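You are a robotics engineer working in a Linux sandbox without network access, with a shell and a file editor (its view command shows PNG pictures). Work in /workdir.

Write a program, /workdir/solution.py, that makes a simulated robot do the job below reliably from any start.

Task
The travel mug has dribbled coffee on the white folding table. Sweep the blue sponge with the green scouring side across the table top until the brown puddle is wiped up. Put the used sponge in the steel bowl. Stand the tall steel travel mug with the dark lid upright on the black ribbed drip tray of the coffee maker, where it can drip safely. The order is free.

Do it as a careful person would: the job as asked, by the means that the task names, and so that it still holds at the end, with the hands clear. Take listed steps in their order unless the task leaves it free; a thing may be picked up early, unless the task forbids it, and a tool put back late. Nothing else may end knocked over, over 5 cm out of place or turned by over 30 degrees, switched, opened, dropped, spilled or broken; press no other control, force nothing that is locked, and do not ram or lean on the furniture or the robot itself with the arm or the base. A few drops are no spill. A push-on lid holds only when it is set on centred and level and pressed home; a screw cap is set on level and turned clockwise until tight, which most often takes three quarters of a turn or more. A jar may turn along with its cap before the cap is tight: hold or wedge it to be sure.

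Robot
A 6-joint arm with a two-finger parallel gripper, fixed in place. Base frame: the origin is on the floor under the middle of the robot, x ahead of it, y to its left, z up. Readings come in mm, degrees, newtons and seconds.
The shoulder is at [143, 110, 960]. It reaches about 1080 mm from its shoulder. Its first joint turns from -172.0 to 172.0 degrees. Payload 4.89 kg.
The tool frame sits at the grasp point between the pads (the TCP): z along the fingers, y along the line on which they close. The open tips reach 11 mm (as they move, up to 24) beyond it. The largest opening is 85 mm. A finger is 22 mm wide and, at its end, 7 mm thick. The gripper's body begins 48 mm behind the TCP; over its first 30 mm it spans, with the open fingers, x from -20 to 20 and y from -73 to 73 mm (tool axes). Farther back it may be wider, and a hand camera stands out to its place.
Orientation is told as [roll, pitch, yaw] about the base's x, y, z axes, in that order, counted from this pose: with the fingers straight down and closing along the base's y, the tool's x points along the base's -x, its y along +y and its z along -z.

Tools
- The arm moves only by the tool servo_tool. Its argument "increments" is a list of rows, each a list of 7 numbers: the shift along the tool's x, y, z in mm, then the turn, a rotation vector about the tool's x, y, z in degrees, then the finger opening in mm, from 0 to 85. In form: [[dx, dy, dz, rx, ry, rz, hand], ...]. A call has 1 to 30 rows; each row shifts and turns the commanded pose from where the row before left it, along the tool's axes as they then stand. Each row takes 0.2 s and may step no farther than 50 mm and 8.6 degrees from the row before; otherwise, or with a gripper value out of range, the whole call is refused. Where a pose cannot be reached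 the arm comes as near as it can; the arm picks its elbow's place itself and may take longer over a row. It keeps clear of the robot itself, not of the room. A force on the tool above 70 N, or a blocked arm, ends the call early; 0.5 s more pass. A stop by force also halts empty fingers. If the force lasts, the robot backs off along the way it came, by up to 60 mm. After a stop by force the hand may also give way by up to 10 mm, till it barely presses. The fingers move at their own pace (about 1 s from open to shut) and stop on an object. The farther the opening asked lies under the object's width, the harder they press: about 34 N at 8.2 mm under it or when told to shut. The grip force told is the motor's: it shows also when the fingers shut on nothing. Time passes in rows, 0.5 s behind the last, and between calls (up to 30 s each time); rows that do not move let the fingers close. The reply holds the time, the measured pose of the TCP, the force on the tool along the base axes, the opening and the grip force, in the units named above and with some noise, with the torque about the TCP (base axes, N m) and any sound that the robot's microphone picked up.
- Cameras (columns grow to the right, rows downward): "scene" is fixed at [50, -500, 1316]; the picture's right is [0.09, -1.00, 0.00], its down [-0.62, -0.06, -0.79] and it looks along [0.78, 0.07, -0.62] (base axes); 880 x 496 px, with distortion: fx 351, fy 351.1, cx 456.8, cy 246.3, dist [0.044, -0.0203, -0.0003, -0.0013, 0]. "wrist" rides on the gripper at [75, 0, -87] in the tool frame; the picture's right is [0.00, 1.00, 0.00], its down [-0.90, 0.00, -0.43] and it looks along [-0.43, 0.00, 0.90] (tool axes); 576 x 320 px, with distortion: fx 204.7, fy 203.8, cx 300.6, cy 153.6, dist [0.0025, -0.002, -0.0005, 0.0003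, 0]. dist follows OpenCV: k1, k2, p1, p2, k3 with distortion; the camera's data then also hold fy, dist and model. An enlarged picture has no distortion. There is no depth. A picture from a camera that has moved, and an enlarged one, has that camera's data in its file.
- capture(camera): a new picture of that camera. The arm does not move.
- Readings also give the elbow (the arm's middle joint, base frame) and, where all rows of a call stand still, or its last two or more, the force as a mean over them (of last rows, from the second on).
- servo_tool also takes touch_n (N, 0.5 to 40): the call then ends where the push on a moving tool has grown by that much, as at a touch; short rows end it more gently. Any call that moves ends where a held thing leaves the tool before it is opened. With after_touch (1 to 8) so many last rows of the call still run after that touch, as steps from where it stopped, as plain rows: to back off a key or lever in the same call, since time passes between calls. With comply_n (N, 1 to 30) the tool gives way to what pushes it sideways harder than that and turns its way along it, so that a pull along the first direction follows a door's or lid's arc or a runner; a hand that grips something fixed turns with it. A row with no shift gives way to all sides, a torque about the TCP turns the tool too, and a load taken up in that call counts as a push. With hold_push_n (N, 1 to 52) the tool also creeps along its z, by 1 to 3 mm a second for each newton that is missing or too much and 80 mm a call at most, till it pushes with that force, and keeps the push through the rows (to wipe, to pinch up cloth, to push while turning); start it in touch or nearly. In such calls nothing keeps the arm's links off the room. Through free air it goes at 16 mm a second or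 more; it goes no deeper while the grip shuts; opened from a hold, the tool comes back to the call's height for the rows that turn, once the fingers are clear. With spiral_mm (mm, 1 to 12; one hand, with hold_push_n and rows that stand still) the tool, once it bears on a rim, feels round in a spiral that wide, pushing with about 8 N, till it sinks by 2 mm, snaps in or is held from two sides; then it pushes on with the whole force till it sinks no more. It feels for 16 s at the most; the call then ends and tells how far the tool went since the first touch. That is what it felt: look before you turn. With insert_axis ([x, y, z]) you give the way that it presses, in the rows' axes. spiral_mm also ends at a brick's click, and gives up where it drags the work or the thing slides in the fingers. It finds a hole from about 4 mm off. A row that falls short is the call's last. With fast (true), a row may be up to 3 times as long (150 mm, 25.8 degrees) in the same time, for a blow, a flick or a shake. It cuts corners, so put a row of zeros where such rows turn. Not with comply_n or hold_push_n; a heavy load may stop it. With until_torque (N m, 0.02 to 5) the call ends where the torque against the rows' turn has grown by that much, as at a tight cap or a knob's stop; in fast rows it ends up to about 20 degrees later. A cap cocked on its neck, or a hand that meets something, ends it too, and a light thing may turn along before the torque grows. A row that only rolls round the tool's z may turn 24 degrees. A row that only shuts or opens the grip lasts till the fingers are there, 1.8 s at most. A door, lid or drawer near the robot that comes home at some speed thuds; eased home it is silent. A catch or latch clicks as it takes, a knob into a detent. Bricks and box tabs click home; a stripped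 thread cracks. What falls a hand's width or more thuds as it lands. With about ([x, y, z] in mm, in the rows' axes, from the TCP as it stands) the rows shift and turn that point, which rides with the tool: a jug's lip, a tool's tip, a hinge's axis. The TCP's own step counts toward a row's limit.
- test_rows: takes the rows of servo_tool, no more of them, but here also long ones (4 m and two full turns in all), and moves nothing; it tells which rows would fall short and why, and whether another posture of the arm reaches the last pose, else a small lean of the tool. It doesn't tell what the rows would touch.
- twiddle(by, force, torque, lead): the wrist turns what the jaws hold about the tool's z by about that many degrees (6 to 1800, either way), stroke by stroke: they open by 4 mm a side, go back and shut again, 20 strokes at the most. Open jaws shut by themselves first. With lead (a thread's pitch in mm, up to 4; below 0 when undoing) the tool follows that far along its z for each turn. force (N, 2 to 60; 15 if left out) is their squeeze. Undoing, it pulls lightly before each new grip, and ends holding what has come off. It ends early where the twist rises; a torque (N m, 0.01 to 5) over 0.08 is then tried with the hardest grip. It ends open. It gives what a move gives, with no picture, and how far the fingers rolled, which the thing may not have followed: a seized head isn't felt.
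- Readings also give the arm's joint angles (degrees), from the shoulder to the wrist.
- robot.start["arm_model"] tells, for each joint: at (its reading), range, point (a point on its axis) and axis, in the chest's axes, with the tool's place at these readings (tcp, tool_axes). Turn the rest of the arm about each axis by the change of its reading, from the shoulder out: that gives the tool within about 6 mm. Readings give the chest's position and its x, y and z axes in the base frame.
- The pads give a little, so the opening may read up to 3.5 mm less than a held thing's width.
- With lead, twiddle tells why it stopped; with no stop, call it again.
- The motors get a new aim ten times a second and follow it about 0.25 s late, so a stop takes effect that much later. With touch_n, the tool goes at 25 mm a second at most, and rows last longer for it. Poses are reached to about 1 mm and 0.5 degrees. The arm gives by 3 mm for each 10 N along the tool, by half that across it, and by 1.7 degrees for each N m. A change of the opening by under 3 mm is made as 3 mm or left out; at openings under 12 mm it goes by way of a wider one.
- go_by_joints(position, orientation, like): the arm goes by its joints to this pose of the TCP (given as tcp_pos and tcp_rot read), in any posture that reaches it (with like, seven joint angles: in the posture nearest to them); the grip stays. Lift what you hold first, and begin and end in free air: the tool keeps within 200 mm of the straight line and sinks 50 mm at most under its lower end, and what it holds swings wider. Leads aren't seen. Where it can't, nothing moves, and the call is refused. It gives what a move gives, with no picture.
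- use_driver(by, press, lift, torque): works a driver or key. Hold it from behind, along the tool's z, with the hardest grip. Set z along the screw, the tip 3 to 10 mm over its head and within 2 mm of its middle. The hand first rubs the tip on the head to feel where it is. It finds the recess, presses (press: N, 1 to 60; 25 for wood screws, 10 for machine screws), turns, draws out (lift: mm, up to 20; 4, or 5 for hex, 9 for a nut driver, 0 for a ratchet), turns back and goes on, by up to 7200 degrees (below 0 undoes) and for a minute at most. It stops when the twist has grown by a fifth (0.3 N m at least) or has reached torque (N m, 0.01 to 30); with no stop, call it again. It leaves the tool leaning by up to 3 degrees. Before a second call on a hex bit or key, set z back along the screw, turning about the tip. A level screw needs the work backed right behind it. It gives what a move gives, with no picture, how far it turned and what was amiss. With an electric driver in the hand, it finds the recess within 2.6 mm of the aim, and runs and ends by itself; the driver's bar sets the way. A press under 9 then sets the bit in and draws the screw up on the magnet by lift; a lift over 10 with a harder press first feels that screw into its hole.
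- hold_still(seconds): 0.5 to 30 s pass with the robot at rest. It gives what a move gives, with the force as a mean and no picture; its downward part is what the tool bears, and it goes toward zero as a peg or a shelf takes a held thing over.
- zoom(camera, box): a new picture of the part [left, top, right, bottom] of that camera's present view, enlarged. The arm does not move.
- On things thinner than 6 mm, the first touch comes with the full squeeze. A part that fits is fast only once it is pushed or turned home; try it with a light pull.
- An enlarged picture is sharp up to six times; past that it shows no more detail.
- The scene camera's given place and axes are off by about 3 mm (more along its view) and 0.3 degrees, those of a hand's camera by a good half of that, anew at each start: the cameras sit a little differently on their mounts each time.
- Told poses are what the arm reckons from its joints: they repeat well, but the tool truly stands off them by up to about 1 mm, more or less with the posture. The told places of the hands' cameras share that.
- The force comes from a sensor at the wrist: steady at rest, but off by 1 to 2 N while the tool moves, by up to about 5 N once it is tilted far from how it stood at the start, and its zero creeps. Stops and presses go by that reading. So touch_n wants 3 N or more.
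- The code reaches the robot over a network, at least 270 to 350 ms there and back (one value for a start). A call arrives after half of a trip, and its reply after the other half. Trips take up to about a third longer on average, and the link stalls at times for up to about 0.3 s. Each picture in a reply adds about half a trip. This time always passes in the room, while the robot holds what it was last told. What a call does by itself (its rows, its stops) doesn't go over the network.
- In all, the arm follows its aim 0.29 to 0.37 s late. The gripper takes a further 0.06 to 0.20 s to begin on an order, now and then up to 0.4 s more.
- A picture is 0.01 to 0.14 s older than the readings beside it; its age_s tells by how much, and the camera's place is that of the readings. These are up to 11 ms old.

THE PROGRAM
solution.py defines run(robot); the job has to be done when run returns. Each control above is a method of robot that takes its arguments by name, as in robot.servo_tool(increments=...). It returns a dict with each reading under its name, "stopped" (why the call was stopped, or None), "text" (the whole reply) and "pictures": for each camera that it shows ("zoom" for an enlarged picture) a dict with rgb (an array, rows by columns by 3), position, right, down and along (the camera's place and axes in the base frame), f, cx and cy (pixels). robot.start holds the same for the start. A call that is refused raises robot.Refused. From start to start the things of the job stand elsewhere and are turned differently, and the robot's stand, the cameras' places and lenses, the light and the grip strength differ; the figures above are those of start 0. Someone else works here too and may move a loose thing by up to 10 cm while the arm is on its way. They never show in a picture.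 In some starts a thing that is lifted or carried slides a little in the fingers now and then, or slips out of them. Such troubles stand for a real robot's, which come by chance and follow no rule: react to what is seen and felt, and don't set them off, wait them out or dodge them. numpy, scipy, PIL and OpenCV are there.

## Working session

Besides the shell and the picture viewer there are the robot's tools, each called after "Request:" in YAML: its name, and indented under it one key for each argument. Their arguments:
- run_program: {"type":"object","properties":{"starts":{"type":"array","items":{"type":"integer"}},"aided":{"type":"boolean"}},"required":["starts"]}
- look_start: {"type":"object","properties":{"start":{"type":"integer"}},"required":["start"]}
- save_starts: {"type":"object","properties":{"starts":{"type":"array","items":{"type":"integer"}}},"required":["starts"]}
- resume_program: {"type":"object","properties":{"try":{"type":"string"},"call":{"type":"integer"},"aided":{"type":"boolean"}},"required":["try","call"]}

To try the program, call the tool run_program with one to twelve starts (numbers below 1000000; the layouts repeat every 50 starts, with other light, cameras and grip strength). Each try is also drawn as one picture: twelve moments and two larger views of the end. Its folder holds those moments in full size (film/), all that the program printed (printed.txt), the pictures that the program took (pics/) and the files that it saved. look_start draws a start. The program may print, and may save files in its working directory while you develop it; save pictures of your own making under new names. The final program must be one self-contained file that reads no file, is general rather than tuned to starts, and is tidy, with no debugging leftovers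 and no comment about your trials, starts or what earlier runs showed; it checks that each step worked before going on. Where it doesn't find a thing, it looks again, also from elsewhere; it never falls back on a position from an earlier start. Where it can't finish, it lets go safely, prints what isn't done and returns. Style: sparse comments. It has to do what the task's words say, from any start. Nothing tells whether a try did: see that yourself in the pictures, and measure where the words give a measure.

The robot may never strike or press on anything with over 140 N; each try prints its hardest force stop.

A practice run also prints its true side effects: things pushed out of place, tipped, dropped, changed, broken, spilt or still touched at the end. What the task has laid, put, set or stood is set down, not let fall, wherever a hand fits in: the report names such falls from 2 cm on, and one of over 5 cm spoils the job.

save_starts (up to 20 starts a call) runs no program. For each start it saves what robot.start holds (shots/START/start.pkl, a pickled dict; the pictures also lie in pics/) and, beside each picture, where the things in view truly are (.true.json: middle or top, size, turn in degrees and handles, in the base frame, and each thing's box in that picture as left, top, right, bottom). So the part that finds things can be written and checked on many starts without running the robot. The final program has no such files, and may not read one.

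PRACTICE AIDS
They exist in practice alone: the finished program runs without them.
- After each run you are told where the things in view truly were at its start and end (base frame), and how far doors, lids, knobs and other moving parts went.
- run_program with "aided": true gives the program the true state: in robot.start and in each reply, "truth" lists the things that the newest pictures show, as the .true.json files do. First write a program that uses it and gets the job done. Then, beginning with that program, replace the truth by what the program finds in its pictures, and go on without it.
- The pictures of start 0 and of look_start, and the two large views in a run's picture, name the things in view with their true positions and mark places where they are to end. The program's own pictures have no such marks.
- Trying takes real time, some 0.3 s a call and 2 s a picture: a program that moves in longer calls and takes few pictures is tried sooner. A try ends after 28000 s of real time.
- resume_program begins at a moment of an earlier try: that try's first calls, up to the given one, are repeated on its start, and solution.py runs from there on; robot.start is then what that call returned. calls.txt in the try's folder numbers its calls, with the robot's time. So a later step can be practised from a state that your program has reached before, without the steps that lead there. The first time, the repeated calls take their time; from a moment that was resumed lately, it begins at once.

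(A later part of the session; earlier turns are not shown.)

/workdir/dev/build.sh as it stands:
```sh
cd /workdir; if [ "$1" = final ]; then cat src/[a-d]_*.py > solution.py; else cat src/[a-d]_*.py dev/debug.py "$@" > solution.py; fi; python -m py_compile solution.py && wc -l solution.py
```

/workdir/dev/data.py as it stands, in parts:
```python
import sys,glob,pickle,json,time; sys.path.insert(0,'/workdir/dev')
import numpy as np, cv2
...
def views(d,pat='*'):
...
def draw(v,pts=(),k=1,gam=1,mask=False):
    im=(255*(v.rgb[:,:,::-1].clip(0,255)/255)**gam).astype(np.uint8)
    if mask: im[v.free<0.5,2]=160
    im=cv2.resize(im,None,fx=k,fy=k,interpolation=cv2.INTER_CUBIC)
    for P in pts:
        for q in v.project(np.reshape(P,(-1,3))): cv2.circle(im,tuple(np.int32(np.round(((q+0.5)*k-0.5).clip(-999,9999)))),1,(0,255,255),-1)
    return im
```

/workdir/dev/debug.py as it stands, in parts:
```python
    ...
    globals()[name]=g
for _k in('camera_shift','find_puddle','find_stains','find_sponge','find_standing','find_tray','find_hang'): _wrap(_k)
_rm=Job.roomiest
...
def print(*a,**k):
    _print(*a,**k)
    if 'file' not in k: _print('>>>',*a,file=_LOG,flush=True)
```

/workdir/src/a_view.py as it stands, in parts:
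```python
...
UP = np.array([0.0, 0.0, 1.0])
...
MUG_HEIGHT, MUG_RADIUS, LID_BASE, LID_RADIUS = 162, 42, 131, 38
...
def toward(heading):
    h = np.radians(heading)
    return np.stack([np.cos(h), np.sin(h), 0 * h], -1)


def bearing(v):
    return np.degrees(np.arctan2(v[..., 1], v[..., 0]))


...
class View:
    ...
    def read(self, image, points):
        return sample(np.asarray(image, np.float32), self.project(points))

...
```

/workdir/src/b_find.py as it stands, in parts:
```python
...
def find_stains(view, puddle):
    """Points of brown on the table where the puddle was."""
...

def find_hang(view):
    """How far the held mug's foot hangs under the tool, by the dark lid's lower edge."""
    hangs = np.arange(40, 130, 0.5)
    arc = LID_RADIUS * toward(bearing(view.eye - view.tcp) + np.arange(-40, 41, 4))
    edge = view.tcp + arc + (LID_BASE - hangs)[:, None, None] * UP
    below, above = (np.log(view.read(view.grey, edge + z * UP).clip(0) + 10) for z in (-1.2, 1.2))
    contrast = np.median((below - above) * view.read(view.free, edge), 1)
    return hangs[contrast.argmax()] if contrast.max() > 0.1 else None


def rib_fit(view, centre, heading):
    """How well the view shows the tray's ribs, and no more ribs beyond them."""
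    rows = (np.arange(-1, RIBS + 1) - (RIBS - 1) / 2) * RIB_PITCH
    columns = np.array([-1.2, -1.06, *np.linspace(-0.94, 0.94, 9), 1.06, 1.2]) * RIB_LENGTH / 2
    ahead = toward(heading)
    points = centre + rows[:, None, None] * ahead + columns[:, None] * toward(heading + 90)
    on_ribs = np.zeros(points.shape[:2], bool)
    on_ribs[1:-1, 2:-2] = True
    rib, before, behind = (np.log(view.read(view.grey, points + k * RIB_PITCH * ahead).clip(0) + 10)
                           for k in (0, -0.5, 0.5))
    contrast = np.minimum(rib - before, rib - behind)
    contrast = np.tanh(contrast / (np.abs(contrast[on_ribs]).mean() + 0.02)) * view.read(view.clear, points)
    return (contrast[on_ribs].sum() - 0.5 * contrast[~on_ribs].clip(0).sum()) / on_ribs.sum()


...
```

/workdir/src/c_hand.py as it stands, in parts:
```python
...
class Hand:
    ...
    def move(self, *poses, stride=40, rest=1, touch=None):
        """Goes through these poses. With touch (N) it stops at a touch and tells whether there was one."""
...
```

Request:
run_program:
  starts: [57,52,77,59,53,61,51,64,73,75]
  aided: true

```text
start 57: the program ran to its end; ended at 221 s after 116 calls; force stops 0; side effects: none; picture: runs/016_start57/film.png
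truly, at the start (base frame, mm): sponge middle [301.0, -520.0, 736.0]; steel bowl middle [781.0, -429.0, 760.0], turned -49.0 degrees; travel mug middle [693.0, -594.0, 806.0], turned 135.0 degrees; coffee maker drip tray top [428.0, -795.0, 820.0], turned -135.0 degrees; coffee maker lid middle [426.0, -793.0, 1128.0], turned to -0.0 degrees (shut 0.0, open 80.0)
truly, at the end (base frame, mm): sponge middle [782.0, -430.0, 755.0]; steel bowl middle [781.0, -429.0, 760.0], turned -49.0 degrees; travel mug middle [424.0, -795.0, 900.0], turned 136.0 degrees; coffee maker drip tray top [428.0, -795.0, 820.0], turned -135.0 degrees; coffee maker lid middle [426.0, -793.0, 1128.0], turned to -0.0 degrees (shut 0.0, open 80.0); travel mug lid middle [424.0, -795.0, 968.0], turned 136.0 degrees; coffee pod middle [429.0, -730.0, 750.0], turned 135.0 degrees; small cup key middle [532.0, -832.0, 1146.0], slid to -0.0 (shut 0.0, open 2.0); medium cup key middle [499.0, -866.0, 1146.0], slid to -0.0 (shut 0.0, open 2.0); pod coffee maker middle [433.0, -878.0, 971.0], turned -135.0 degrees; coffee pod middle [379.0, -781.0, 750.0], turned 172.0 degrees; silicone trivet middle [651.0, -594.0, 723.0], turned 135.0 degrees
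truly, parts that move: coffee maker lid turns from 0 (shut) to 80 (open) degrees: -0 at the start, -0 to -0 on the way, -0 at the end; small cup key slides from 0 (shut) to 2 (open) mm: -0 at the start, -0 to -0 on the way, -0 at the end; pod drawer slides from 0 (shut) to 240 (open) mm: 0 at the start, 0 to 0 on the way, 0 at the end; microwave start key slides from 0 (shut) to 2 (open) mm: -0 at the start, -0 to -0 on the way, -0 at the end; microwave time dial turns from 0 (shut) to 270 (open) degrees: 0 at the start, 0 to 0 on the way, 0 at the end; microwave stop key slides from 0 (shut) to 2 (open) mm: -0 at the start, -0 to -0 on the way, -0 at the end; medium cup key slides from 0 (shut) to 2 (open) mm: -0 at the start, -0 to -0 on the way, -0 at the end; large cup key slides from 0 (shut) to 2 (open) mm: -0 at the start, -0 to -0 on the way, -0 at the end
Trouble: the mug did not come up
Done.

start 52: the program ran to its end; ended at 195 s after 108 calls; force stops 0; side effects: none; picture: runs/016_start52/film.png
truly, at the start (base frame, mm): sponge middle [207.0, -473.0, 736.0]; steel bowl middle [679.0, -133.0, 760.0], turned -93.0 degrees; travel mug middle [622.0, -523.0, 806.0], turned 135.0 degrees; coffee maker drip tray top [357.0, -724.0, 820.0], turned -135.0 degrees; microwave time dial middle [863.0, -1.0, 892.0], turned to 0.0 degrees (shut 0.0, open 270.0); microwave start key middle [848.0, -23.0, 812.0], slid to -0.0 (shut 0.0, open 2.0)
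truly, at the end (base frame, mm): sponge middle [680.0, -134.0, 756.0]; steel bowl middle [679.0, -133.0, 760.0], turned -93.0 degrees; travel mug middle [358.0, -725.0, 900.0], turned 135.0 degrees; coffee maker drip tray top [357.0, -724.0, 820.0], turned -135.0 degrees; coffee maker lid middle [356.0, -723.0, 1128.0], turned to -0.0 degrees (shut 0.0, open 80.0); travel mug lid middle [358.0, -725.0, 968.0], turned 135.0 degrees; small cup key middle [462.0, -762.0, 1146.0], slid to -0.0 (shut 0.0, open 2.0); coffee pod middle [358.0, -660.0, 750.0], turned 135.0 degrees; medium cup key middle [428.0, -795.0, 1146.0], slid to -0.0 (shut 0.0, open 2.0); pod coffee maker middle [363.0, -807.0, 971.0], turned -135.0 degrees; coffee maker power key middle [506.0, -795.0, 1146.0], slid to -0.0 (shut 0.0, open 2.0); silicone trivet middle [580.0, -523.0, 723.0], turned 135.0 degrees; large cup key middle [395.0, -828.0, 1146.0], slid to -0.0 (shut 0.0, open 2.0); coffee pod middle [308.0, -710.0, 750.0], turned 172.0 degrees
truly, parts that move: microwave time dial turns from 0 (shut) to 270 (open) degrees: 0 at the start, 0 to 0 on the way, 0 at the end; microwave start key slides from 0 (shut) to 2 (open) mm: -0 at the start, -0 to -0 on the way, -0 at the end; coffee maker lid turns from 0 (shut) to 80 (open) degrees: -0 at the start, -0 to -0 on the way, -0 at the end; small cup key slides from 0 (shut) to 2 (open) mm: -0 at the start, -0 to -0 on the way, -0 at the end; medium cup key slides from 0 (shut) to 2 (open) mm: -0 at the start, -0 to -0 on the way, -0 at the end; coffee maker power key slides from 0 (shut) to 2 (open) mm: -0 at the start, -0 to -0 on the way, -0 at the end; pod drawer slides from 0 (shut) to 240 (open) mm: 0 at the start, 0 to 0 on the way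, 0 at the end; microwave stop key slides from 0 (shut) to 2 (open) mm: -0 at the start, -0 to -0 on the way, -0 at the end
Done.

start 77: the program ran to its end; ended at 171 s after 92 calls; force stops 0; side effects: none; picture: runs/016_start77/film.png
truly, at the start (base frame, mm): sponge middle [368.0, -612.0, 736.0]; steel bowl middle [948.0, -371.0, 760.0], turned -117.0 degrees; travel mug middle [693.0, -594.0, 806.0], turned 135.0 degrees; coffee maker drip tray top [428.0, -795.0, 820.0], turned -135.0 degrees; microwave time dial middle [933.0, -72.0, 892.0], turned to 0.0 degrees (shut 0.0, open 270.0)
truly, at the end (base frame, mm): sponge middle [957.0, -382.0, 755.0]; steel bowl middle [948.0, -371.0, 760.0], turned -117.0 degrees; travel mug middle [432.0, -796.0, 900.0], turned 136.0 degrees; coffee maker drip tray top [428.0, -795.0, 820.0], turned -135.0 degrees; coffee maker lid middle [426.0, -793.0, 1128.0], turned to -0.0 degrees (shut 0.0, open 80.0); travel mug lid middle [432.0, -796.0, 968.0], turned 136.0 degrees; coffee pod middle [429.0, -730.0, 750.0], turned 135.0 degrees; small cup key middle [532.0, -832.0, 1146.0], slid to -0.0 (shut 0.0, open 2.0); medium cup key middle [499.0, -866.0, 1146.0], slid to -0.0 (shut 0.0, open 2.0); pod coffee maker middle [433.0, -878.0, 971.0], turned -135.0 degrees; coffee pod middle [379.0, -781.0, 750.0], turned 172.0 degrees; silicone trivet middle [651.0, -594.0, 723.0], turned 135.0 degrees
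truly, parts that move: microwave time dial turns from 0 (shut) to 270 (open) degrees: 0 at the start, 0 to 0 on the way, 0 at the end; coffee maker lid turns from 0 (shut) to 80 (open) degrees: -0 at the start, -0 to -0 on the way, -0 at the end; small cup key slides from 0 (shut) to 2 (open) mm: -0 at the start, -0 to -0 on the way, -0 at the end; pod drawer slides from 0 (shut) to 240 (open) mm: 0 at the start, 0 to 0 on the way, 0 at the end; microwave start key slides from 0 (shut) to 2 (open) mm: -0 at the start, -0 to -0 on the way, -0 at the end; microwave stop key slides from 0 (shut) to 2 (open) mm: -0 at the start, -0 to -0 on the way, -0 at the end; medium cup key slides from 0 (shut) to 2 (open) mm: -0 at the start, -0 to -0 on the way, -0 at the end
Done.

start 59: the program ran to its end; ended at 173 s after 96 calls; force stops 0; side effects: none; picture: runs/016_start59/film.png
truly, at the start (base frame, mm): sponge middle [343.0, -339.0, 736.0]; steel bowl middle [728.0, -217.0, 760.0], turned 56.0 degrees; travel mug middle [587.0, -559.0, 806.0], turned 135.0 degrees; coffee maker drip tray top [322.0, -760.0, 820.0], turned -135.0 degrees; travel mug lid middle [587.0, -559.0, 874.0], turned 135.0 degrees; coffee maker lid middle [320.0, -758.0, 1128.0], turned to -0.0 degrees (shut 0.0, open 80.0); small cup key middle [426.0, -797.0, 1146.0], slid to -0.0 (shut 0.0, open 2.0); silicone trivet middle [544.0, -559.0, 723.0], turned 135.0 degrees; medium cup key middle [393.0, -830.0, 1146.0], slid to -0.0 (shut 0.0, open 2.0); pod coffee maker middle [327.0, -842.0, 971.0], turned -135.0 degrees; large cup key middle [360.0, -863.0, 1146.0], slid to -0.0 (shut 0.0, open 2.0)
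truly, at the end (base frame, mm): sponge middle [731.0, -220.0, 755.0]; steel bowl middle [728.0, -217.0, 760.0], turned 56.0 degrees; travel mug middle [322.0, -759.0, 900.0], turned 135.0 degrees; coffee maker drip tray top [322.0, -760.0, 820.0], turned -135.0 degrees; travel mug lid middle [322.0, -759.0, 968.0], turned 135.0 degrees; coffee maker lid middle [320.0, -758.0, 1128.0], turned to -0.0 degrees (shut 0.0, open 80.0); small cup key middle [426.0, -797.0, 1146.0], slid to -0.0 (shut 0.0, open 2.0); coffee pod middle [323.0, -695.0, 750.0], turned 135.0 degrees; silicone trivet middle [544.0, -559.0, 723.0], turned 135.0 degrees; pod coffee maker middle [327.0, -842.0, 971.0], turned -135.0 degrees; medium cup key middle [393.0, -830.0, 1146.0], slid to -0.0 (shut 0.0, open 2.0); coffee maker power key middle [471.0, -830.0, 1146.0], slid to -0.0 (shut 0.0, open 2.0); large cup key middle [360.0, -863.0, 1146.0], slid to -0.0 (shut 0.0, open 2.0); coffee pod middle [273.0, -745.0, 750.0], turned 172.0 degrees
truly, parts that move: coffee maker lid turns from 0 (shut) to 80 (open) degrees: -0 at the start, -0 to -0 on the way, -0 at the end; small cup key slides from 0 (shut) to 2 (open) mm: -0 at the start, -0 to -0 on the way, -0 at the end; medium cup key slides from 0 (shut) to 2 (open) mm: -0 at the start, -0 to -0 on the way, -0 at the end; large cup key slides from 0 (shut) to 2 (open) mm: -0 at the start, -0 to -0 on the way, -0 at the end; microwave time dial turns from 0 (shut) to 270 (open) degrees: 0 at the start, 0 to 0 on the way, 0 at the end; microwave start key slides from 0 (shut) to 2 (open) mm: -0 at the start, -0 to -0 on the way, -0 at the end; microwave stop key slides from 0 (shut) to 2 (open) mm: -0 at the start, -0 to -0 on the way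, -0 at the end; pod drawer slides from 0 (shut) to 240 (open) mm: 0 at the start, 0 to 0 on the way, 0 at the end
Done.

start 53: the program ran to its end; ended at 201 s after 116 calls; force stops 0; side effects: none; picture: runs/016_start53/film.png
truly, at the start (base frame, mm): sponge middle [341.0, -352.0, 736.0]; steel bowl middle [798.0, -453.0, 760.0], turned 51.0 degrees; travel mug middle [622.0, -523.0, 806.0], turned 135.0 degrees; coffee maker drip tray top [357.0, -724.0, 820.0], turned -135.0 degrees; coffee maker lid middle [356.0, -723.0, 1128.0], turned to -0.0 degrees (shut 0.0, open 80.0); travel mug lid middle [622.0, -523.0, 874.0], turned 135.0 degrees
truly, at the end (base frame, mm): sponge middle [800.0, -456.0, 754.0]; steel bowl middle [798.0, -453.0, 760.0], turned 51.0 degrees; travel mug middle [357.0, -724.0, 900.0], turned 135.0 degrees; coffee maker drip tray top [357.0, -724.0, 820.0], turned -135.0 degrees; coffee maker lid middle [356.0, -723.0, 1128.0], turned to -0.0 degrees (shut 0.0, open 80.0); travel mug lid middle [357.0, -724.0, 968.0], turned 135.0 degrees; small cup key middle [462.0, -762.0, 1146.0], slid to -0.0 (shut 0.0, open 2.0); coffee pod middle [358.0, -660.0, 750.0], turned 135.0 degrees; pod coffee maker middle [363.0, -807.0, 971.0], turned -135.0 degrees; medium cup key middle [428.0, -795.0, 1146.0], slid to -0.0 (shut 0.0, open 2.0); silicone trivet middle [580.0, -523.0, 723.0], turned 135.0 degrees; coffee pod middle [308.0, -710.0, 750.0], turned 172.0 degrees
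truly, parts that move: coffee maker lid turns from 0 (shut) to 80 (open) degrees: -0 at the start, -0 to -0 on the way, -0 at the end; microwave time dial turns from 0 (shut) to 270 (open) degrees: 0 at the start, 0 to 0 on the way, 0 at the end; pod drawer slides from 0 (shut) to 240 (open) mm: 0 at the start, 0 to 0 on the way, 0 at the end; microwave start key slides from 0 (shut) to 2 (open) mm: -0 at the start, -0 to -0 on the way, -0 at the end; microwave stop key slides from 0 (shut) to 2 (open) mm: -0 at the start, -0 to -0 on the way, -0 at the end; small cup key slides from 0 (shut) to 2 (open) mm: -0 at the start, -0 to -0 on the way, -0 at the end; medium cup key slides from 0 (shut) to 2 (open) mm: -0 at the start, -0 to -0 on the way, -0 at the end
Done.

start 61: the program ran to its end; ended at 175 s after 93 calls; force stops 0; side effects: none; picture: runs/016_start61/film.png
truly, at the start (base frame, mm): sponge middle [442.0, -357.0, 736.0]; steel bowl middle [773.0, -401.0, 760.0], turned 73.0 degrees; travel mug middle [658.0, -559.0, 806.0], turned 135.0 degrees; coffee maker drip tray top [393.0, -760.0, 820.0], turned -135.0 degrees
truly, at the end (base frame, mm): sponge middle [775.0, -405.0, 756.0]; steel bowl middle [773.0, -401.0, 760.0], turned 73.0 degrees; travel mug middle [392.0, -760.0, 900.0], turned 135.0 degrees; coffee maker drip tray top [393.0, -760.0, 820.0], turned -135.0 degrees; coffee maker lid middle [391.0, -758.0, 1128.0], turned to -0.0 degrees (shut 0.0, open 80.0); travel mug lid middle [392.0, -760.0, 968.0], turned 135.0 degrees; small cup key middle [497.0, -797.0, 1146.0], slid to -0.0 (shut 0.0, open 2.0); coffee pod middle [394.0, -695.0, 750.0], turned 135.0 degrees; medium cup key middle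 [464.0, -830.0, 1146.0], slid to -0.0 (shut 0.0, open 2.0); pod coffee maker middle [398.0, -842.0, 971.0], turned -135.0 degrees; silicone trivet middle [615.0, -559.0, 723.0], turned 135.0 degrees; coffee pod middle [344.0, -745.0, 750.0], turned 172.0 degrees
truly, parts that move: microwave time dial turns from 0 (shut) to 270 (open) degrees: 0 at the start, 0 to 0 on the way, 0 at the end; coffee maker lid turns from 0 (shut) to 80 (open) degrees: -0 at the start, -0 to -0 on the way, -0 at the end; small cup key slides from 0 (shut) to 2 (open) mm: -0 at the start, -0 to -0 on the way, -0 at the end; medium cup key slides from 0 (shut) to 2 (open) mm: -0 at the start, -0 to -0 on the way, -0 at the end; microwave start key slides from 0 (shut) to 2 (open) mm: -0 at the start, -0 to -0 on the way, -0 at the end; microwave stop key slides from 0 (shut) to 2 (open) mm: -0 at the start, -0 to -0 on the way, -0 at the end; pod drawer slides from 0 (shut) to 240 (open) mm: 0 at the start, 0 to 0 on the way, 0 at the end
Done.

start 51: the program ran to its end; ended at 170 s after 92 calls; force stops 0; side effects: none; picture: runs/016_start51/film.png
truly, at the start (base frame, mm): sponge middle [303.0, -504.0, 736.0]; steel bowl middle [891.0, -317.0, 760.0], turned -125.0 degrees; travel mug middle [658.0, -559.0, 806.0], turned 135.0 degrees; coffee maker drip tray top [393.0, -760.0, 820.0], turned -135.0 degrees; coffee maker lid middle [391.0, -758.0, 1128.0], turned to -0.0 degrees (shut 0.0, open 80.0); medium cup key middle [464.0, -830.0, 1146.0], slid to -0.0 (shut 0.0, open 2.0); small cup key middle [497.0, -797.0, 1146.0], slid to -0.0 (shut 0.0, open 2.0); pod coffee maker middle [398.0, -842.0, 971.0], turned -135.0 degrees; coffee pod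 middle [344.0, -745.0, 750.0], turned 172.0 degrees; coffee pod middle [394.0, -695.0, 750.0], turned 135.0 degrees; coffee pod middle [293.0, -795.0, 750.0], turned -151.0 degrees; coffee pod middle [243.0, -846.0, 750.0], turned -114.0 degrees
truly, at the end (base frame, mm): sponge middle [893.0, -319.0, 754.0]; steel bowl middle [891.0, -317.0, 760.0], turned -125.0 degrees; travel mug middle [390.0, -758.0, 900.0], turned 135.0 degrees; coffee maker drip tray top [393.0, -760.0, 820.0], turned -135.0 degrees; travel mug lid middle [390.0, -758.0, 968.0], turned 135.0 degrees; coffee maker lid middle [391.0, -758.0, 1128.0], turned to -0.0 degrees (shut 0.0, open 80.0); small cup key middle [497.0, -797.0, 1146.0], slid to -0.0 (shut 0.0, open 2.0); coffee pod middle [394.0, -695.0, 750.0], turned 135.0 degrees; medium cup key middle [464.0, -830.0, 1146.0], slid to -0.0 (shut 0.0, open 2.0); pod coffee maker middle [398.0, -842.0, 971.0], turned -135.0 degrees; silicone trivet middle [615.0, -559.0, 723.0], turned 135.0 degrees; coffee pod middle [344.0, -745.0, 750.0], turned 172.0 degrees
truly, parts that move: coffee maker lid turns from 0 (shut) to 80 (open) degrees: -0 at the start, -0 to -0 on the way, -0 at the end; medium cup key slides from 0 (shut) to 2 (open) mm: -0 at the start, -0 to -0 on the way, -0 at the end; small cup key slides from 0 (shut) to 2 (open) mm: -0 at the start, -0 to -0 on the way, -0 at the end; microwave time dial turns from 0 (shut) to 270 (open) degrees: 0 at the start, 0 to 0 on the way, 0 at the end; pod drawer slides from 0 (shut) to 240 (open) mm: 0 at the start, 0 to 0 on the way, 0 at the end; microwave start key slides from 0 (shut) to 2 (open) mm: -0 at the start, -0 to -0 on the way, -0 at the end; microwave stop key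 slides from 0 (shut) to 2 (open) mm: -0 at the start, -0 to -0 on the way, -0 at the end
Done.

start 64: the program ran to its end; ended at 168 s after 92 calls; force stops 0; side effects: none; picture: runs/016_start64/film.png
truly, at the start (base frame, mm): sponge middle [474.0, -369.0, 736.0]; steel bowl middle [750.0, -236.0, 760.0], turned 120.0 degrees; travel mug middle [658.0, -559.0, 806.0], turned 135.0 degrees; coffee maker drip tray top [393.0, -760.0, 820.0], turned -135.0 degrees; coffee maker lid middle [391.0, -758.0, 1128.0], turned to -0.0 degrees (shut 0.0, open 80.0)
truly, at the end (base frame, mm): sponge middle [751.0, -237.0, 756.0]; steel bowl middle [750.0, -236.0, 760.0], turned 120.0 degrees; travel mug middle [391.0, -760.0, 900.0], turned 137.0 degrees; coffee maker drip tray top [393.0, -760.0, 820.0], turned -135.0 degrees; coffee maker lid middle [391.0, -758.0, 1128.0], turned to -0.0 degrees (shut 0.0, open 80.0); travel mug lid middle [391.0, -760.0, 968.0], turned 137.0 degrees; small cup key middle [497.0, -797.0, 1146.0], slid to -0.0 (shut 0.0, open 2.0); coffee pod middle [394.0, -695.0, 750.0], turned 135.0 degrees; medium cup key middle [464.0, -830.0, 1146.0], slid to -0.0 (shut 0.0, open 2.0); pod coffee maker middle [398.0, -842.0, 971.0], turned -135.0 degrees; silicone trivet middle [615.0, -559.0, 723.0], turned 135.0 degrees; coffee pod middle [344.0, -745.0, 750.0], turned 172.0 degrees; large cup key middle [431.0, -863.0, 1146.0], slid to -0.0 (shut 0.0, open 2.0)
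truly, parts that move: coffee maker lid turns from 0 (shut) to 80 (open) degrees: -0 at the start, -0 to -0 on the way, -0 at the end; microwave time dial turns from 0 (shut) to 270 (open) degrees: 0 at the start, 0 to 0 on the way, 0 at the end; microwave start key slides from 0 (shut) to 2 (open) mm: -0 at the start, -0 to -0 on the way, -0 at the end; microwave stop key slides from 0 (shut) to 2 (open) mm: -0 at the start, -0 to -0 on the way, -0 at the end; pod drawer slides from 0 (shut) to 240 (open) mm: 0 at the start, 0 to 0 on the way, 0 at the end; small cup key slides from 0 (shut) to 2 (open) mm: -0 at the start, -0 to -0 on the way, -0 at the end; medium cup key slides from 0 (shut) to 2 (open) mm: -0 at the start, -0 to -0 on the way, -0 at the end; large cup key slides from 0 (shut) to 2 (open) mm: -0 at the start, -0 to -0 on the way, -0 at the end
Done.

start 73: the program ran to its end; ended at 200 s after 116 calls; force stops 0; side effects: none; picture: runs/016_start73/film.png
truly, at the start (base frame, mm): sponge middle [400.0, -300.0, 736.0]; steel bowl middle [740.0, -113.0, 760.0], turned 128.0 degrees; travel mug middle [622.0, -523.0, 806.0], turned 135.0 degrees; coffee maker drip tray top [357.0, -724.0, 820.0], turned -135.0 degrees; microwave time dial middle [863.0, -1.0, 892.0], turned to 0.0 degrees (shut 0.0, open 270.0); microwave start key middle [848.0, -23.0, 812.0], slid to -0.0 (shut 0.0, open 2.0); microwave stop key middle [884.0, 14.0, 812.0], slid to -0.0 (shut 0.0, open 2.0)
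truly, at the end (base frame, mm): sponge middle [744.0, -117.0, 755.0]; steel bowl middle [740.0, -113.0, 760.0], turned 128.0 degrees; travel mug middle [357.0, -725.0, 900.0], turned 135.0 degrees; coffee maker drip tray top [357.0, -724.0, 820.0], turned -135.0 degrees; coffee maker lid middle [356.0, -723.0, 1128.0], turned to -0.0 degrees (shut 0.0, open 80.0); travel mug lid middle [357.0, -725.0, 968.0], turned 135.0 degrees; small cup key middle [462.0, -762.0, 1146.0], slid to -0.0 (shut 0.0, open 2.0); coffee pod middle [359.0, -660.0, 750.0], turned 135.0 degrees; pod coffee maker middle [363.0, -807.0, 971.0], turned -135.0 degrees; medium cup key middle [429.0, -795.0, 1146.0], slid to -0.0 (shut 0.0, open 2.0); silicone trivet middle [580.0, -523.0, 723.0], turned 135.0 degrees; coffee pod middle [308.0, -710.0, 750.0], turned 172.0 degrees
truly, parts that move: microwave time dial turns from 0 (shut) to 270 (open) degrees: 0 at the start, 0 to 0 on the way, 0 at the end; microwave start key slides from 0 (shut) to 2 (open) mm: -0 at the start, -0 to -0 on the way, -0 at the end; microwave stop key slides from 0 (shut) to 2 (open) mm: -0 at the start, -0 to -0 on the way, -0 at the end; coffee maker lid turns from 0 (shut) to 80 (open) degrees: -0 at the start, -0 to -0 on the way, -0 at the end; microwave door turns from 0 (shut) to 95 (open) degrees: 0 at the start, 0 to 0 on the way, 0 at the end; pod drawer slides from 0 (shut) to 240 (open) mm: 0 at the start, 0 to 0 on the way, 0 at the end; small cup key slides from 0 (shut) to 2 (open) mm: -0 at the start, -0 to -0 on the way, -0 at the end; medium cup key slides from 0 (shut) to 2 (open) mm: -0 at the start, -0 to -0 on the way, -0 at the end
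Done.

start 75: the program ran to its end; ended at 169 s after 93 calls; force stops 0; side effects: none; picture: runs/016_start75/film.png
truly, at the start (base frame, mm): sponge middle [274.0, -501.0, 736.0]; steel bowl middle [955.0, -436.0, 760.0], turned 122.0 degrees; travel mug middle [693.0, -594.0, 806.0], turned 135.0 degrees; coffee maker drip tray top [428.0, -795.0, 820.0], turned -135.0 degrees
truly, at the end (base frame, mm): sponge middle [971.0, -457.0, 765.0]; steel bowl middle [957.0, -439.0, 760.0], turned 122.0 degrees; travel mug middle [426.0, -798.0, 900.0], turned 135.0 degrees; coffee maker drip tray top [428.0, -795.0, 820.0], turned -135.0 degrees; coffee maker lid middle [426.0, -793.0, 1128.0], turned to -0.0 degrees (shut 0.0, open 80.0); travel mug lid middle [426.0, -798.0, 968.0], turned 135.0 degrees; coffee pod middle [429.0, -730.0, 750.0], turned 135.0 degrees; small cup key middle [532.0, -832.0, 1146.0], slid to -0.0 (shut 0.0, open 2.0); medium cup key middle [499.0, -866.0, 1146.0], slid to -0.0 (shut 0.0, open 2.0); pod coffee maker middle [433.0, -878.0, 971.0], turned -135.0 degrees; coffee pod middle [379.0, -781.0, 750.0], turned 172.0 degrees; silicone trivet middle [651.0, -594.0, 723.0], turned 135.0 degrees
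truly, parts that move: coffee maker lid turns from 0 (shut) to 80 (open) degrees: -0 at the start, -0 to -0 on the way, -0 at the end; small cup key slides from 0 (shut) to 2 (open) mm: -0 at the start, -0 to -0 on the way, -0 at the end; pod drawer slides from 0 (shut) to 240 (open) mm: 0 at the start, 0 to 0 on the way, 0 at the end; microwave start key slides from 0 (shut) to 2 (open) mm: -0 at the start, -0 to -0 on the way, -0 at the end; medium cup key slides from 0 (shut) to 2 (open) mm: -0 at the start, -0 to -0 on the way, -0 at the end; large cup key slides from 0 (shut) to 2 (open) mm: -0 at the start, -0 to -0 on the way, -0 at the end; coffee maker power key slides from 0 (shut) to 2 (open) mm: -0 at the start, -0 to -0 on the way, -0 at the end
Done.
```

```bash
cd /workdir; cat > dev/mug.sh <<'E'
for d in "$@"; do echo "== $d"; awk '/take_mug\/set_grip/{f=1} f' $d/log.txt | grep "## travel mug \[\|find_hang\|>>>\|TOUCH\|find_standing" | sed 's/.*## travel mug.*rel//; s/.*find_hang *\([^ ]*\).*/hang \1/; s/.*move.*\]  *err.*TOUCH/TOUCH/; s/.*find_standing mug_outline//; s/\] [0-9.]* s$/]/' | tr -s ' ' | tr '\n' ';' | cut -c1-900; echo; done
E
sh dev/mug.sh runs/016*
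```

```text
== runs/016_start51
 [24.4 -0.2 -2.2] 0; [23.9 -0.1 -2. ] 0;hang 47.0; [22. 0.3 -1.2] 2;hang 47.0; [21.3 -0.4 -0. ] 5; [21.3 0.4 0.5] 5;TOUCH ; [18. 2. -3.7] 0; [ 392.8 -759.7 821.2] [0.31, 0.17];>>> Done.;

== runs/016_start52
 [24. -0.6 -1.7] 0; [24.5 0.4 -1.7] 0;hang 42.0; [23.9 -0.3 -1.1] 0;hang 42.5; [24. 0.2 -1.7] 1; [24.2 0.5 -1.6] 0;TOUCH ; [ 364.9 -727.6 820.7] [0.28, 0.16, 0.18];>>> Done.;

== runs/016_start53
 [24.9 0.3 -2. ] 0; [24.9 0.2 -2.4] 0;hang 44.5; [25.2 0.2 -1.5] 1;hang 45.0; [21.9 -0.1 -2.9] 2; [21.7 0.4 -2.5] 2;TOUCH ; [ 358.1 -727.3 821.7] [0.28, 0.13];>>> Done.;

== runs/016_start57
 [ 1.1 -0.2 3.7] 0;>>> Trouble: the mug did not come up;TOUCH ; [ 697.5 -597.4 725.7] [0.49, 0.13, 0.13, 0.11]; [ 696.7 -596.7 726.7] [0.48, 0.18, 0.14, 0.16]; [ 696.3 -596.1 726.9] [0.47, 0.17, 0.13, 0.14]; [25.3 0.2 -2.2] 0; [24.2 0.4 -2.1] 0;hang 45.0; [25.1 -0.1 -2.7] 0;hang 45.0; [24.4 -0.6 -2.5] 0; [24.6 0.2 -2.1] 0;TOUCH ; [ 427.2 -799.8 820.8] [0.26, 0.12];>>> Done.;

== runs/016_start59
 [23.7 0.2 -3.1] 0; [24.5 0.5 -2.9] 0;hang 45.0; [23.8 0. -2.7] 1;hang 44.5; [23.5 0.6 -2.3] 1; [23.8 0.2 -2.4] 0;TOUCH ; [ 326.6 -760.4 821.4] [0.26, 0.12, 0.15];>>> Done.;

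== runs/016_start61
 [24.8 0.6 -2. ] 0; [24.7 0.6 -1.7] 0;hang 43.5; [24.6 0.4 -1.3] 1;hang 43.0; [24.8 0.2 -1.1] 0; [24.4 0.2 -1.1] 0;TOUCH ; [ 393.7 -763.5 820.5] [0.25, 0.13, 0.15];>>> Done.;

== runs/016_start64
 [23.9 -0.3 -1.3] 0; [20.8 0.2 -0.9] 3;hang 43.5; [21.4 -0.7 -1.1] 3;hang 44.0; [20.9 -0.3 -0.3] 5;TOUCH ; [17.4 -0.1 -4.5] 0; [ 391. -761.8 822.2] [0.32, 0.13];>>> Done.;

== runs/016_start73
 [23. -0.3 -2. ] 0; [23.3 -0.5 -1.7] 0;hang 44.5; [23.1 -0.4 -3. ] 0;hang 44.5; [23.4 0.1 -1.9] 0; [23.5 -0.3 -2.1] 0;TOUCH ; [ 357.9 -727.6 822.4] [0.27, 0.12, 0.13];>>> Done.;

== runs/016_start75
 [23.7 -0.7 -1.8] 0; [23.9 -0.4 -2.4] 0;hang 43.0; [23.5 -0.3 -2.1] 1;hang 42.5; [22.8 0. -1.1] 1; [23.1 -0.3 -2.1] 0;TOUCH ; [ 439.8 -807.6 818.7] [0.24, 0.13];>>> Done.;

== runs/016_start77
 [24.1 0.8 -1.7] 0; [19.5 0.2 -2.7] 5;hang 44.0; [19.3 0.5 -2.1] 5;hang 43.5; [19.8 1. -2.5] 5;TOUCH ; [16. 0.2 3.7] 0; [ 434.9 -797.6 821.6] [0.3, 0.1];>>> Done.;
```

```bash
cd /workdir; cat > dev/moved.sh <<'E'
for d in "$@"; do a=$(awk '/take_sponge\/set_grip/{exit} /## sponge/' $d/log.txt | wc -l); b=$(awk '/take_mug\/set_grip/{exit} /## travel mug \[/' $d/log.txt | wc -l); c=$(awk '/stow_sponge\/set_grip/{exit} /## steel bowl/' $d/log.txt | wc -l); echo "$d sponge:$a mug:$b bowl:$c lookouts:$(grep -c 'survey/travel' $d/log.txt) sweeps:$(grep -c 'roomiest sweep' $d/log.txt) stains:$(grep find_stains $d/log.txt | sed "s/.*'pts', \([0-9]*\).*/\1/; s/.*find_stains.*/0/" | tr '\n' ' ') sponge-rel: $(awk '/take_sponge\/set_grip/{f=1} f&&/## sponge/' $d/log.txt | sed 's/.*rel \[//; s/\].*//' | awk '{printf "%d ", $3}')"; done
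E
sh dev/moved.sh runs/013* runs/014* runs/016*
python - <<'E'
import sys; sys.path.insert(0,'dev')
from data import *
ims=[]
for s in (75,61,52):
    ims.append(draw(list(views(f'runs/016_start{s}','*stand_mug').values())[-1]))
for s in (75,77,52):
    ims.append(draw(list(views(f'runs/016_start{s}','*stow_sponge').values())[-1]))
cv2.imwrite('/tmp/a.png',np.vstack([np.hstack(ims[:3]),np.hstack(ims[3:])]))
E
```

```text
runs/013_start59 sponge:1 mug:1 bowl:1 lookouts:4 sweeps:1 stains:8688 0  sponge-rel: 25 24 24 21 17 18 25 25 24 24 24 21 17 
runs/013_start60 sponge:1 mug:1 bowl:1 lookouts:3 sweeps:1 stains:9133 0  sponge-rel: 24 24 24 21 18 17 24 24 24 24 24 20 12 
runs/013_start62 sponge:1 mug:1 bowl:1 lookouts:3 sweeps:1 stains:8730 0  sponge-rel: 23 23 23 20 16 16 22 23 22 23 23 20 15 
runs/013_start63 sponge:1 mug:1 bowl:1 lookouts:6 sweeps:1 stains:9237 0  sponge-rel: 22 23 22 19 16 16 22 22 22 22 22 19 12 
runs/014_start22 sponge:2 mug:1 bowl:1 lookouts:3 sweeps:1 stains:8873 0  sponge-rel: 25 25 25 20 15 17 24 25 24 24 25 24 19 13 
runs/014_start52 sponge:1 mug:1 bowl:1 lookouts:21 sweeps:1 stains:9203 0  sponge-rel: 22 22 22 19 16 15 23 22 22 22 22 18 9 
runs/014_start57 sponge:1 mug:1 bowl:1 lookouts:52 sweeps:1 stains:8766 0  sponge-rel: 24 24 24 21 18 18 24 24 24 24 24 24 19 13 
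runs/014_start68 sponge:2 mug:1 bowl:1 lookouts:3 sweeps:1 stains:8666 0  sponge-rel: 25 27 26 24 20 20 26 26 26 26 26 23 19 
runs/014_start77 sponge:1 mug:1 bowl:1 lookouts:3 sweeps:1 stains:8508 0  sponge-rel: 25 24 24 21 18 18 24 24 24 24 24 21 17 
runs/014_start78 sponge:1 mug:1 bowl:1 lookouts:3 sweeps:1 stains:8557 0  sponge-rel: 23 22 23 19 16 16 23 23 22 23 23 23 18 10 
runs/016_start51 sponge:1 mug:1 bowl:1 lookouts:3 sweeps:1 stains:9142 0  sponge-rel: 24 24 24 21 18 17 24 24 24 24 24 21 16 
runs/016_start52 sponge:1 mug:1 bowl:1 lookouts:5 sweeps:1 stains:9024 0  sponge-rel: 23 23 23 21 17 17 23 24 24 24 24 19 12 
runs/016_start53 sponge:1 mug:1 bowl:1 lookouts:6 sweeps:1 stains:8720 0  sponge-rel: 24 24 24 21 18 18 25 24 24 24 24 20 15 
runs/016_start57 sponge:1 mug:1 bowl:1 lookouts:3 sweeps:1 stains:8873 0  sponge-rel: 24 24 24 20 17 18 24 24 24 24 24 24 19 12 
runs/016_start59 sponge:1 mug:1 bowl:1 lookouts:4 sweeps:1 stains:8766 0  sponge-rel: 24 24 25 21 17 18 24 24 25 24 24 20 13 
runs/016_start61 sponge:1 mug:1 bowl:1 lookouts:3 sweeps:1 stains:8734 0  sponge-rel: 23 24 23 21 17 17 24 23 23 23 24 24 19 12 
runs/016_start64 sponge:1 mug:1 bowl:1 lookouts:3 sweeps:1 stains:9007 0  sponge-rel: 23 24 24 20 16 16 24 24 24 24 24 20 11 
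runs/016_start73 sponge:1 mug:1 bowl:1 lookouts:6 sweeps:1 stains:8798 0  sponge-rel: 23 22 22 20 15 16 22 22 23 23 22 19 13 
runs/016_start75 sponge:1 mug:1 bowl:2 lookouts:3 sweeps:1 stains:8560 0  sponge-rel: 24 24 24 21 18 17 24 25 24 24 24 21 18 
runs/016_start77 sponge:1 mug:1 bowl:1 lookouts:3 sweeps:1 stains:8492 0  sponge-rel: 24 25 25 21 18 18 25 25 25 25 26 21 17 
```

View /tmp/a.png

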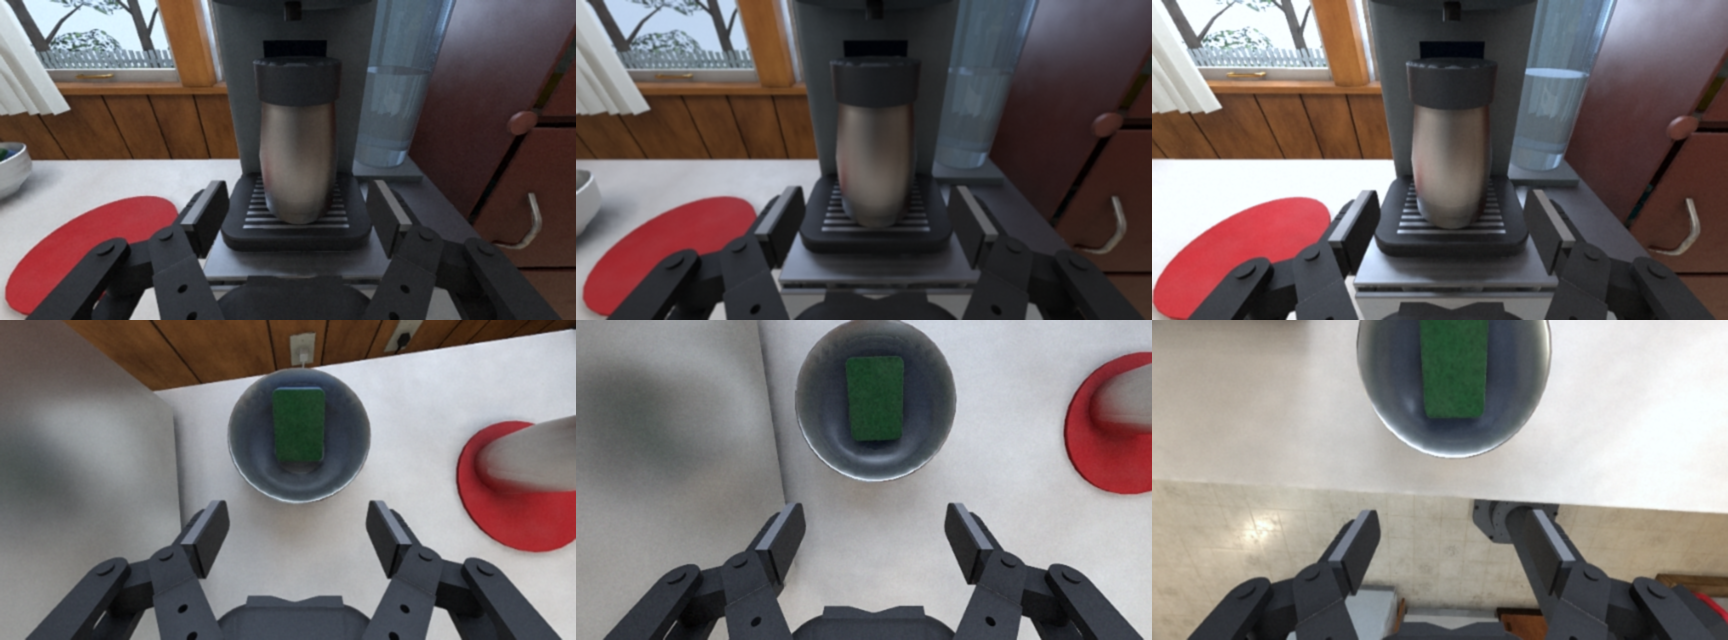

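```bash
cd /workdir; python - <<'E'
import sys; sys.path.insert(0,'dev')
from data import *
rows=[]
for s in (75,61,52,51):
    V=list(views(f'runs/016_start{s}','*inspectZ').values())
    a,b=[cv2.resize(draw(v),(400,222),interpolation=cv2.INTER_AREA) for v in (V[0],V[-1])]
    f=b.astype(np.float32); c=np.clip(128+6*(f-np.median(f.reshape(-1,3),0)),0,255).astype(np.uint8)
    rows.append(np.hstack([a,b,c]))
cv2.imwrite('/tmp/a.png',np.vstack(rows))
E
```

```text
(no output)
```

View /tmp/a.png

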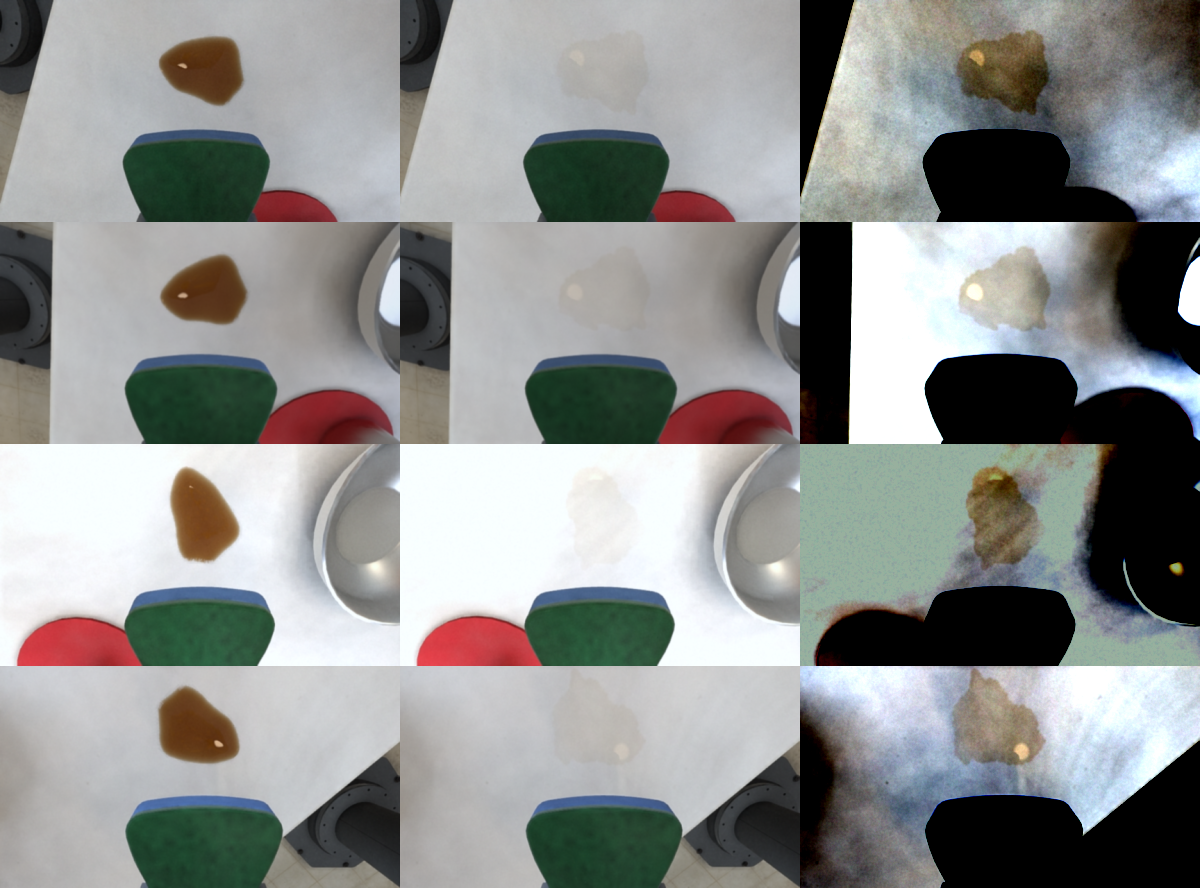

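```bash
cd /workdir; python - <<'E'
def sub(f,a,b):
    s=open(f).read(); assert s.count(a)==1,(f,a,s.count(a)); open(f,'w').write(s.replace(a,b))
A,B,C,D=('src/a_view.py','src/b_find.py','src/c_hand.py','src/d_job.py')
s=open(B).read(); a=s.index('def find_hang'); b=s.index('def rib_fit')
open(B,'w').write(s[:a]+'''def find_mug_level(view, foot, leeway):
    """The height of the mug's foot, within leeway of this one, by the dark lid's lower edge."""
    shifts = np.arange(-leeway, leeway, 0.5)
    arc = LID_RADIUS * toward(bearing(view.eye - foot) + np.arange(-40, 41, 4))
    edge = foot + arc + (LID_BASE + shifts)[:, None, None] * UP
    reach = np.linalg.norm(view.eye - edge.mean((0, 1))) / 50 * UP
    steel, lid = (np.log(view.read(view.grey, edge + d).clip(0) + 10) for d in (-reach, reach))
    contrast = np.median((steel - lid) * (view.read(view.free, edge + reach) > 0.99), 1)
    return foot[2] + shifts[contrast.argmax()] if contrast.max() > 0.1 else None


'''+s[b:])
sub('dev/debug.py',"'find_hang'","'find_mug_level'")
E
python - <<'E'
import sys; sys.path.insert(0,'/workdir/dev')
from data import *
import inspect
src=open('/workdir/src/b_find.py').read(); a=src.index('def find_mug_level'); b=src.index('def rib_fit')
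exec(src[a:b].replace('return foot[2] + shifts[contrast.argmax()] if contrast.max() > 0.1 else None','i=contrast.argmax(); return foot[2]+shifts[i],contrast.max(),contrast[np.abs(shifts-shifts[i])>4].max()'))
for d in sorted(glob.glob('/workdir/runs/016*')):
    out=[]
    for k,v in views(d,'*mug_hang').items():
        z,c,c2=find_mug_level(v,v.tcp-(54+15)*UP,30); out.append('hang %.1f err %.1f c %.2f/%.2f'%(v.tcp[2]-z,z-(v.T['travel mug']['centre'][2]-80),c,c2))
    for k,v in views(d,'*stand_mug').items():
        z,c,c2=find_mug_level(v,np.array(v.T['coffee maker drip tray']['top'] if 'top' in v.T['coffee maker drip tray'] else v.T['coffee maker drip tray']['centre'],float),10); out.append('tray %.1f c %.2f/%.2f'%(z,c,c2))
    for k,v in views(d,'*sight_trayZ').items():
        z,c,c2=find_mug_level(v,np.array(v.T['coffee maker drip tray']['top'] if 'top' in v.T['coffee maker drip tray'] else v.T['coffee maker drip tray']['centre'],float),10); out.append('empty c %.2f'%(c))
    print(d[-2:],' | '.join(out))
E
```

```text
51 hang 54.0 err 1.9 c 0.63/0.03 | hang 54.5 err 3.5 c 0.66/0.02 | tray 819.5 c 0.52/0.34 | empty c 0.02
52 hang 53.0 err 2.4 c 0.62/0.03 | hang 54.0 err 1.6 c 0.63/0.03 | tray 821.5 c 0.54/0.36 | empty c 0.02
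53 hang 53.5 err 1.5 c 0.68/0.02 | hang 54.0 err 0.8 c 0.69/0.03 | tray 821.5 c 0.54/0.26 | empty c 0.02
57 hang 53.5 err 2.1 c 0.64/0.03 | hang 54.0 err 1.0 c 0.66/0.01 | tray 819.5 c 0.56/0.24 | empty c 0.02 | empty c 0.01
59 hang 53.5 err 1.9 c 0.62/0.02 | hang 53.5 err 2.6 c 0.77/0.01 | tray 821.0 c 0.53/0.43 | empty c 0.01
61 hang 53.5 err 2.2 c 0.64/0.02 | hang 53.5 err 1.5 c 0.67/0.03 | tray 820.5 c 0.56/0.30 | empty c 0.01
64 hang 54.0 err 4.2 c 0.59/0.01 | hang 54.5 err 4.2 c 0.64/0.01 | tray 820.5 c 0.53/0.24 | empty c 0.01
73 hang 54.5 err 2.0 c 0.67/0.03 | hang 54.0 err 2.7 c 0.71/0.01 | tray 821.5 c 0.59/0.39 | empty c 0.02
75 hang 54.0 err 2.6 c 0.69/0.03 | hang 53.5 err 2.9 c 0.65/0.03 | tray 821.5 c 0.48/0.35 | empty c 0.02
77 hang 64.5 err -4.4 c 0.84/0.03 | hang 64.5 err -3.8 c 0.64/0.03 | tray 822.0 c 0.50/0.36 | empty c 0.02
```

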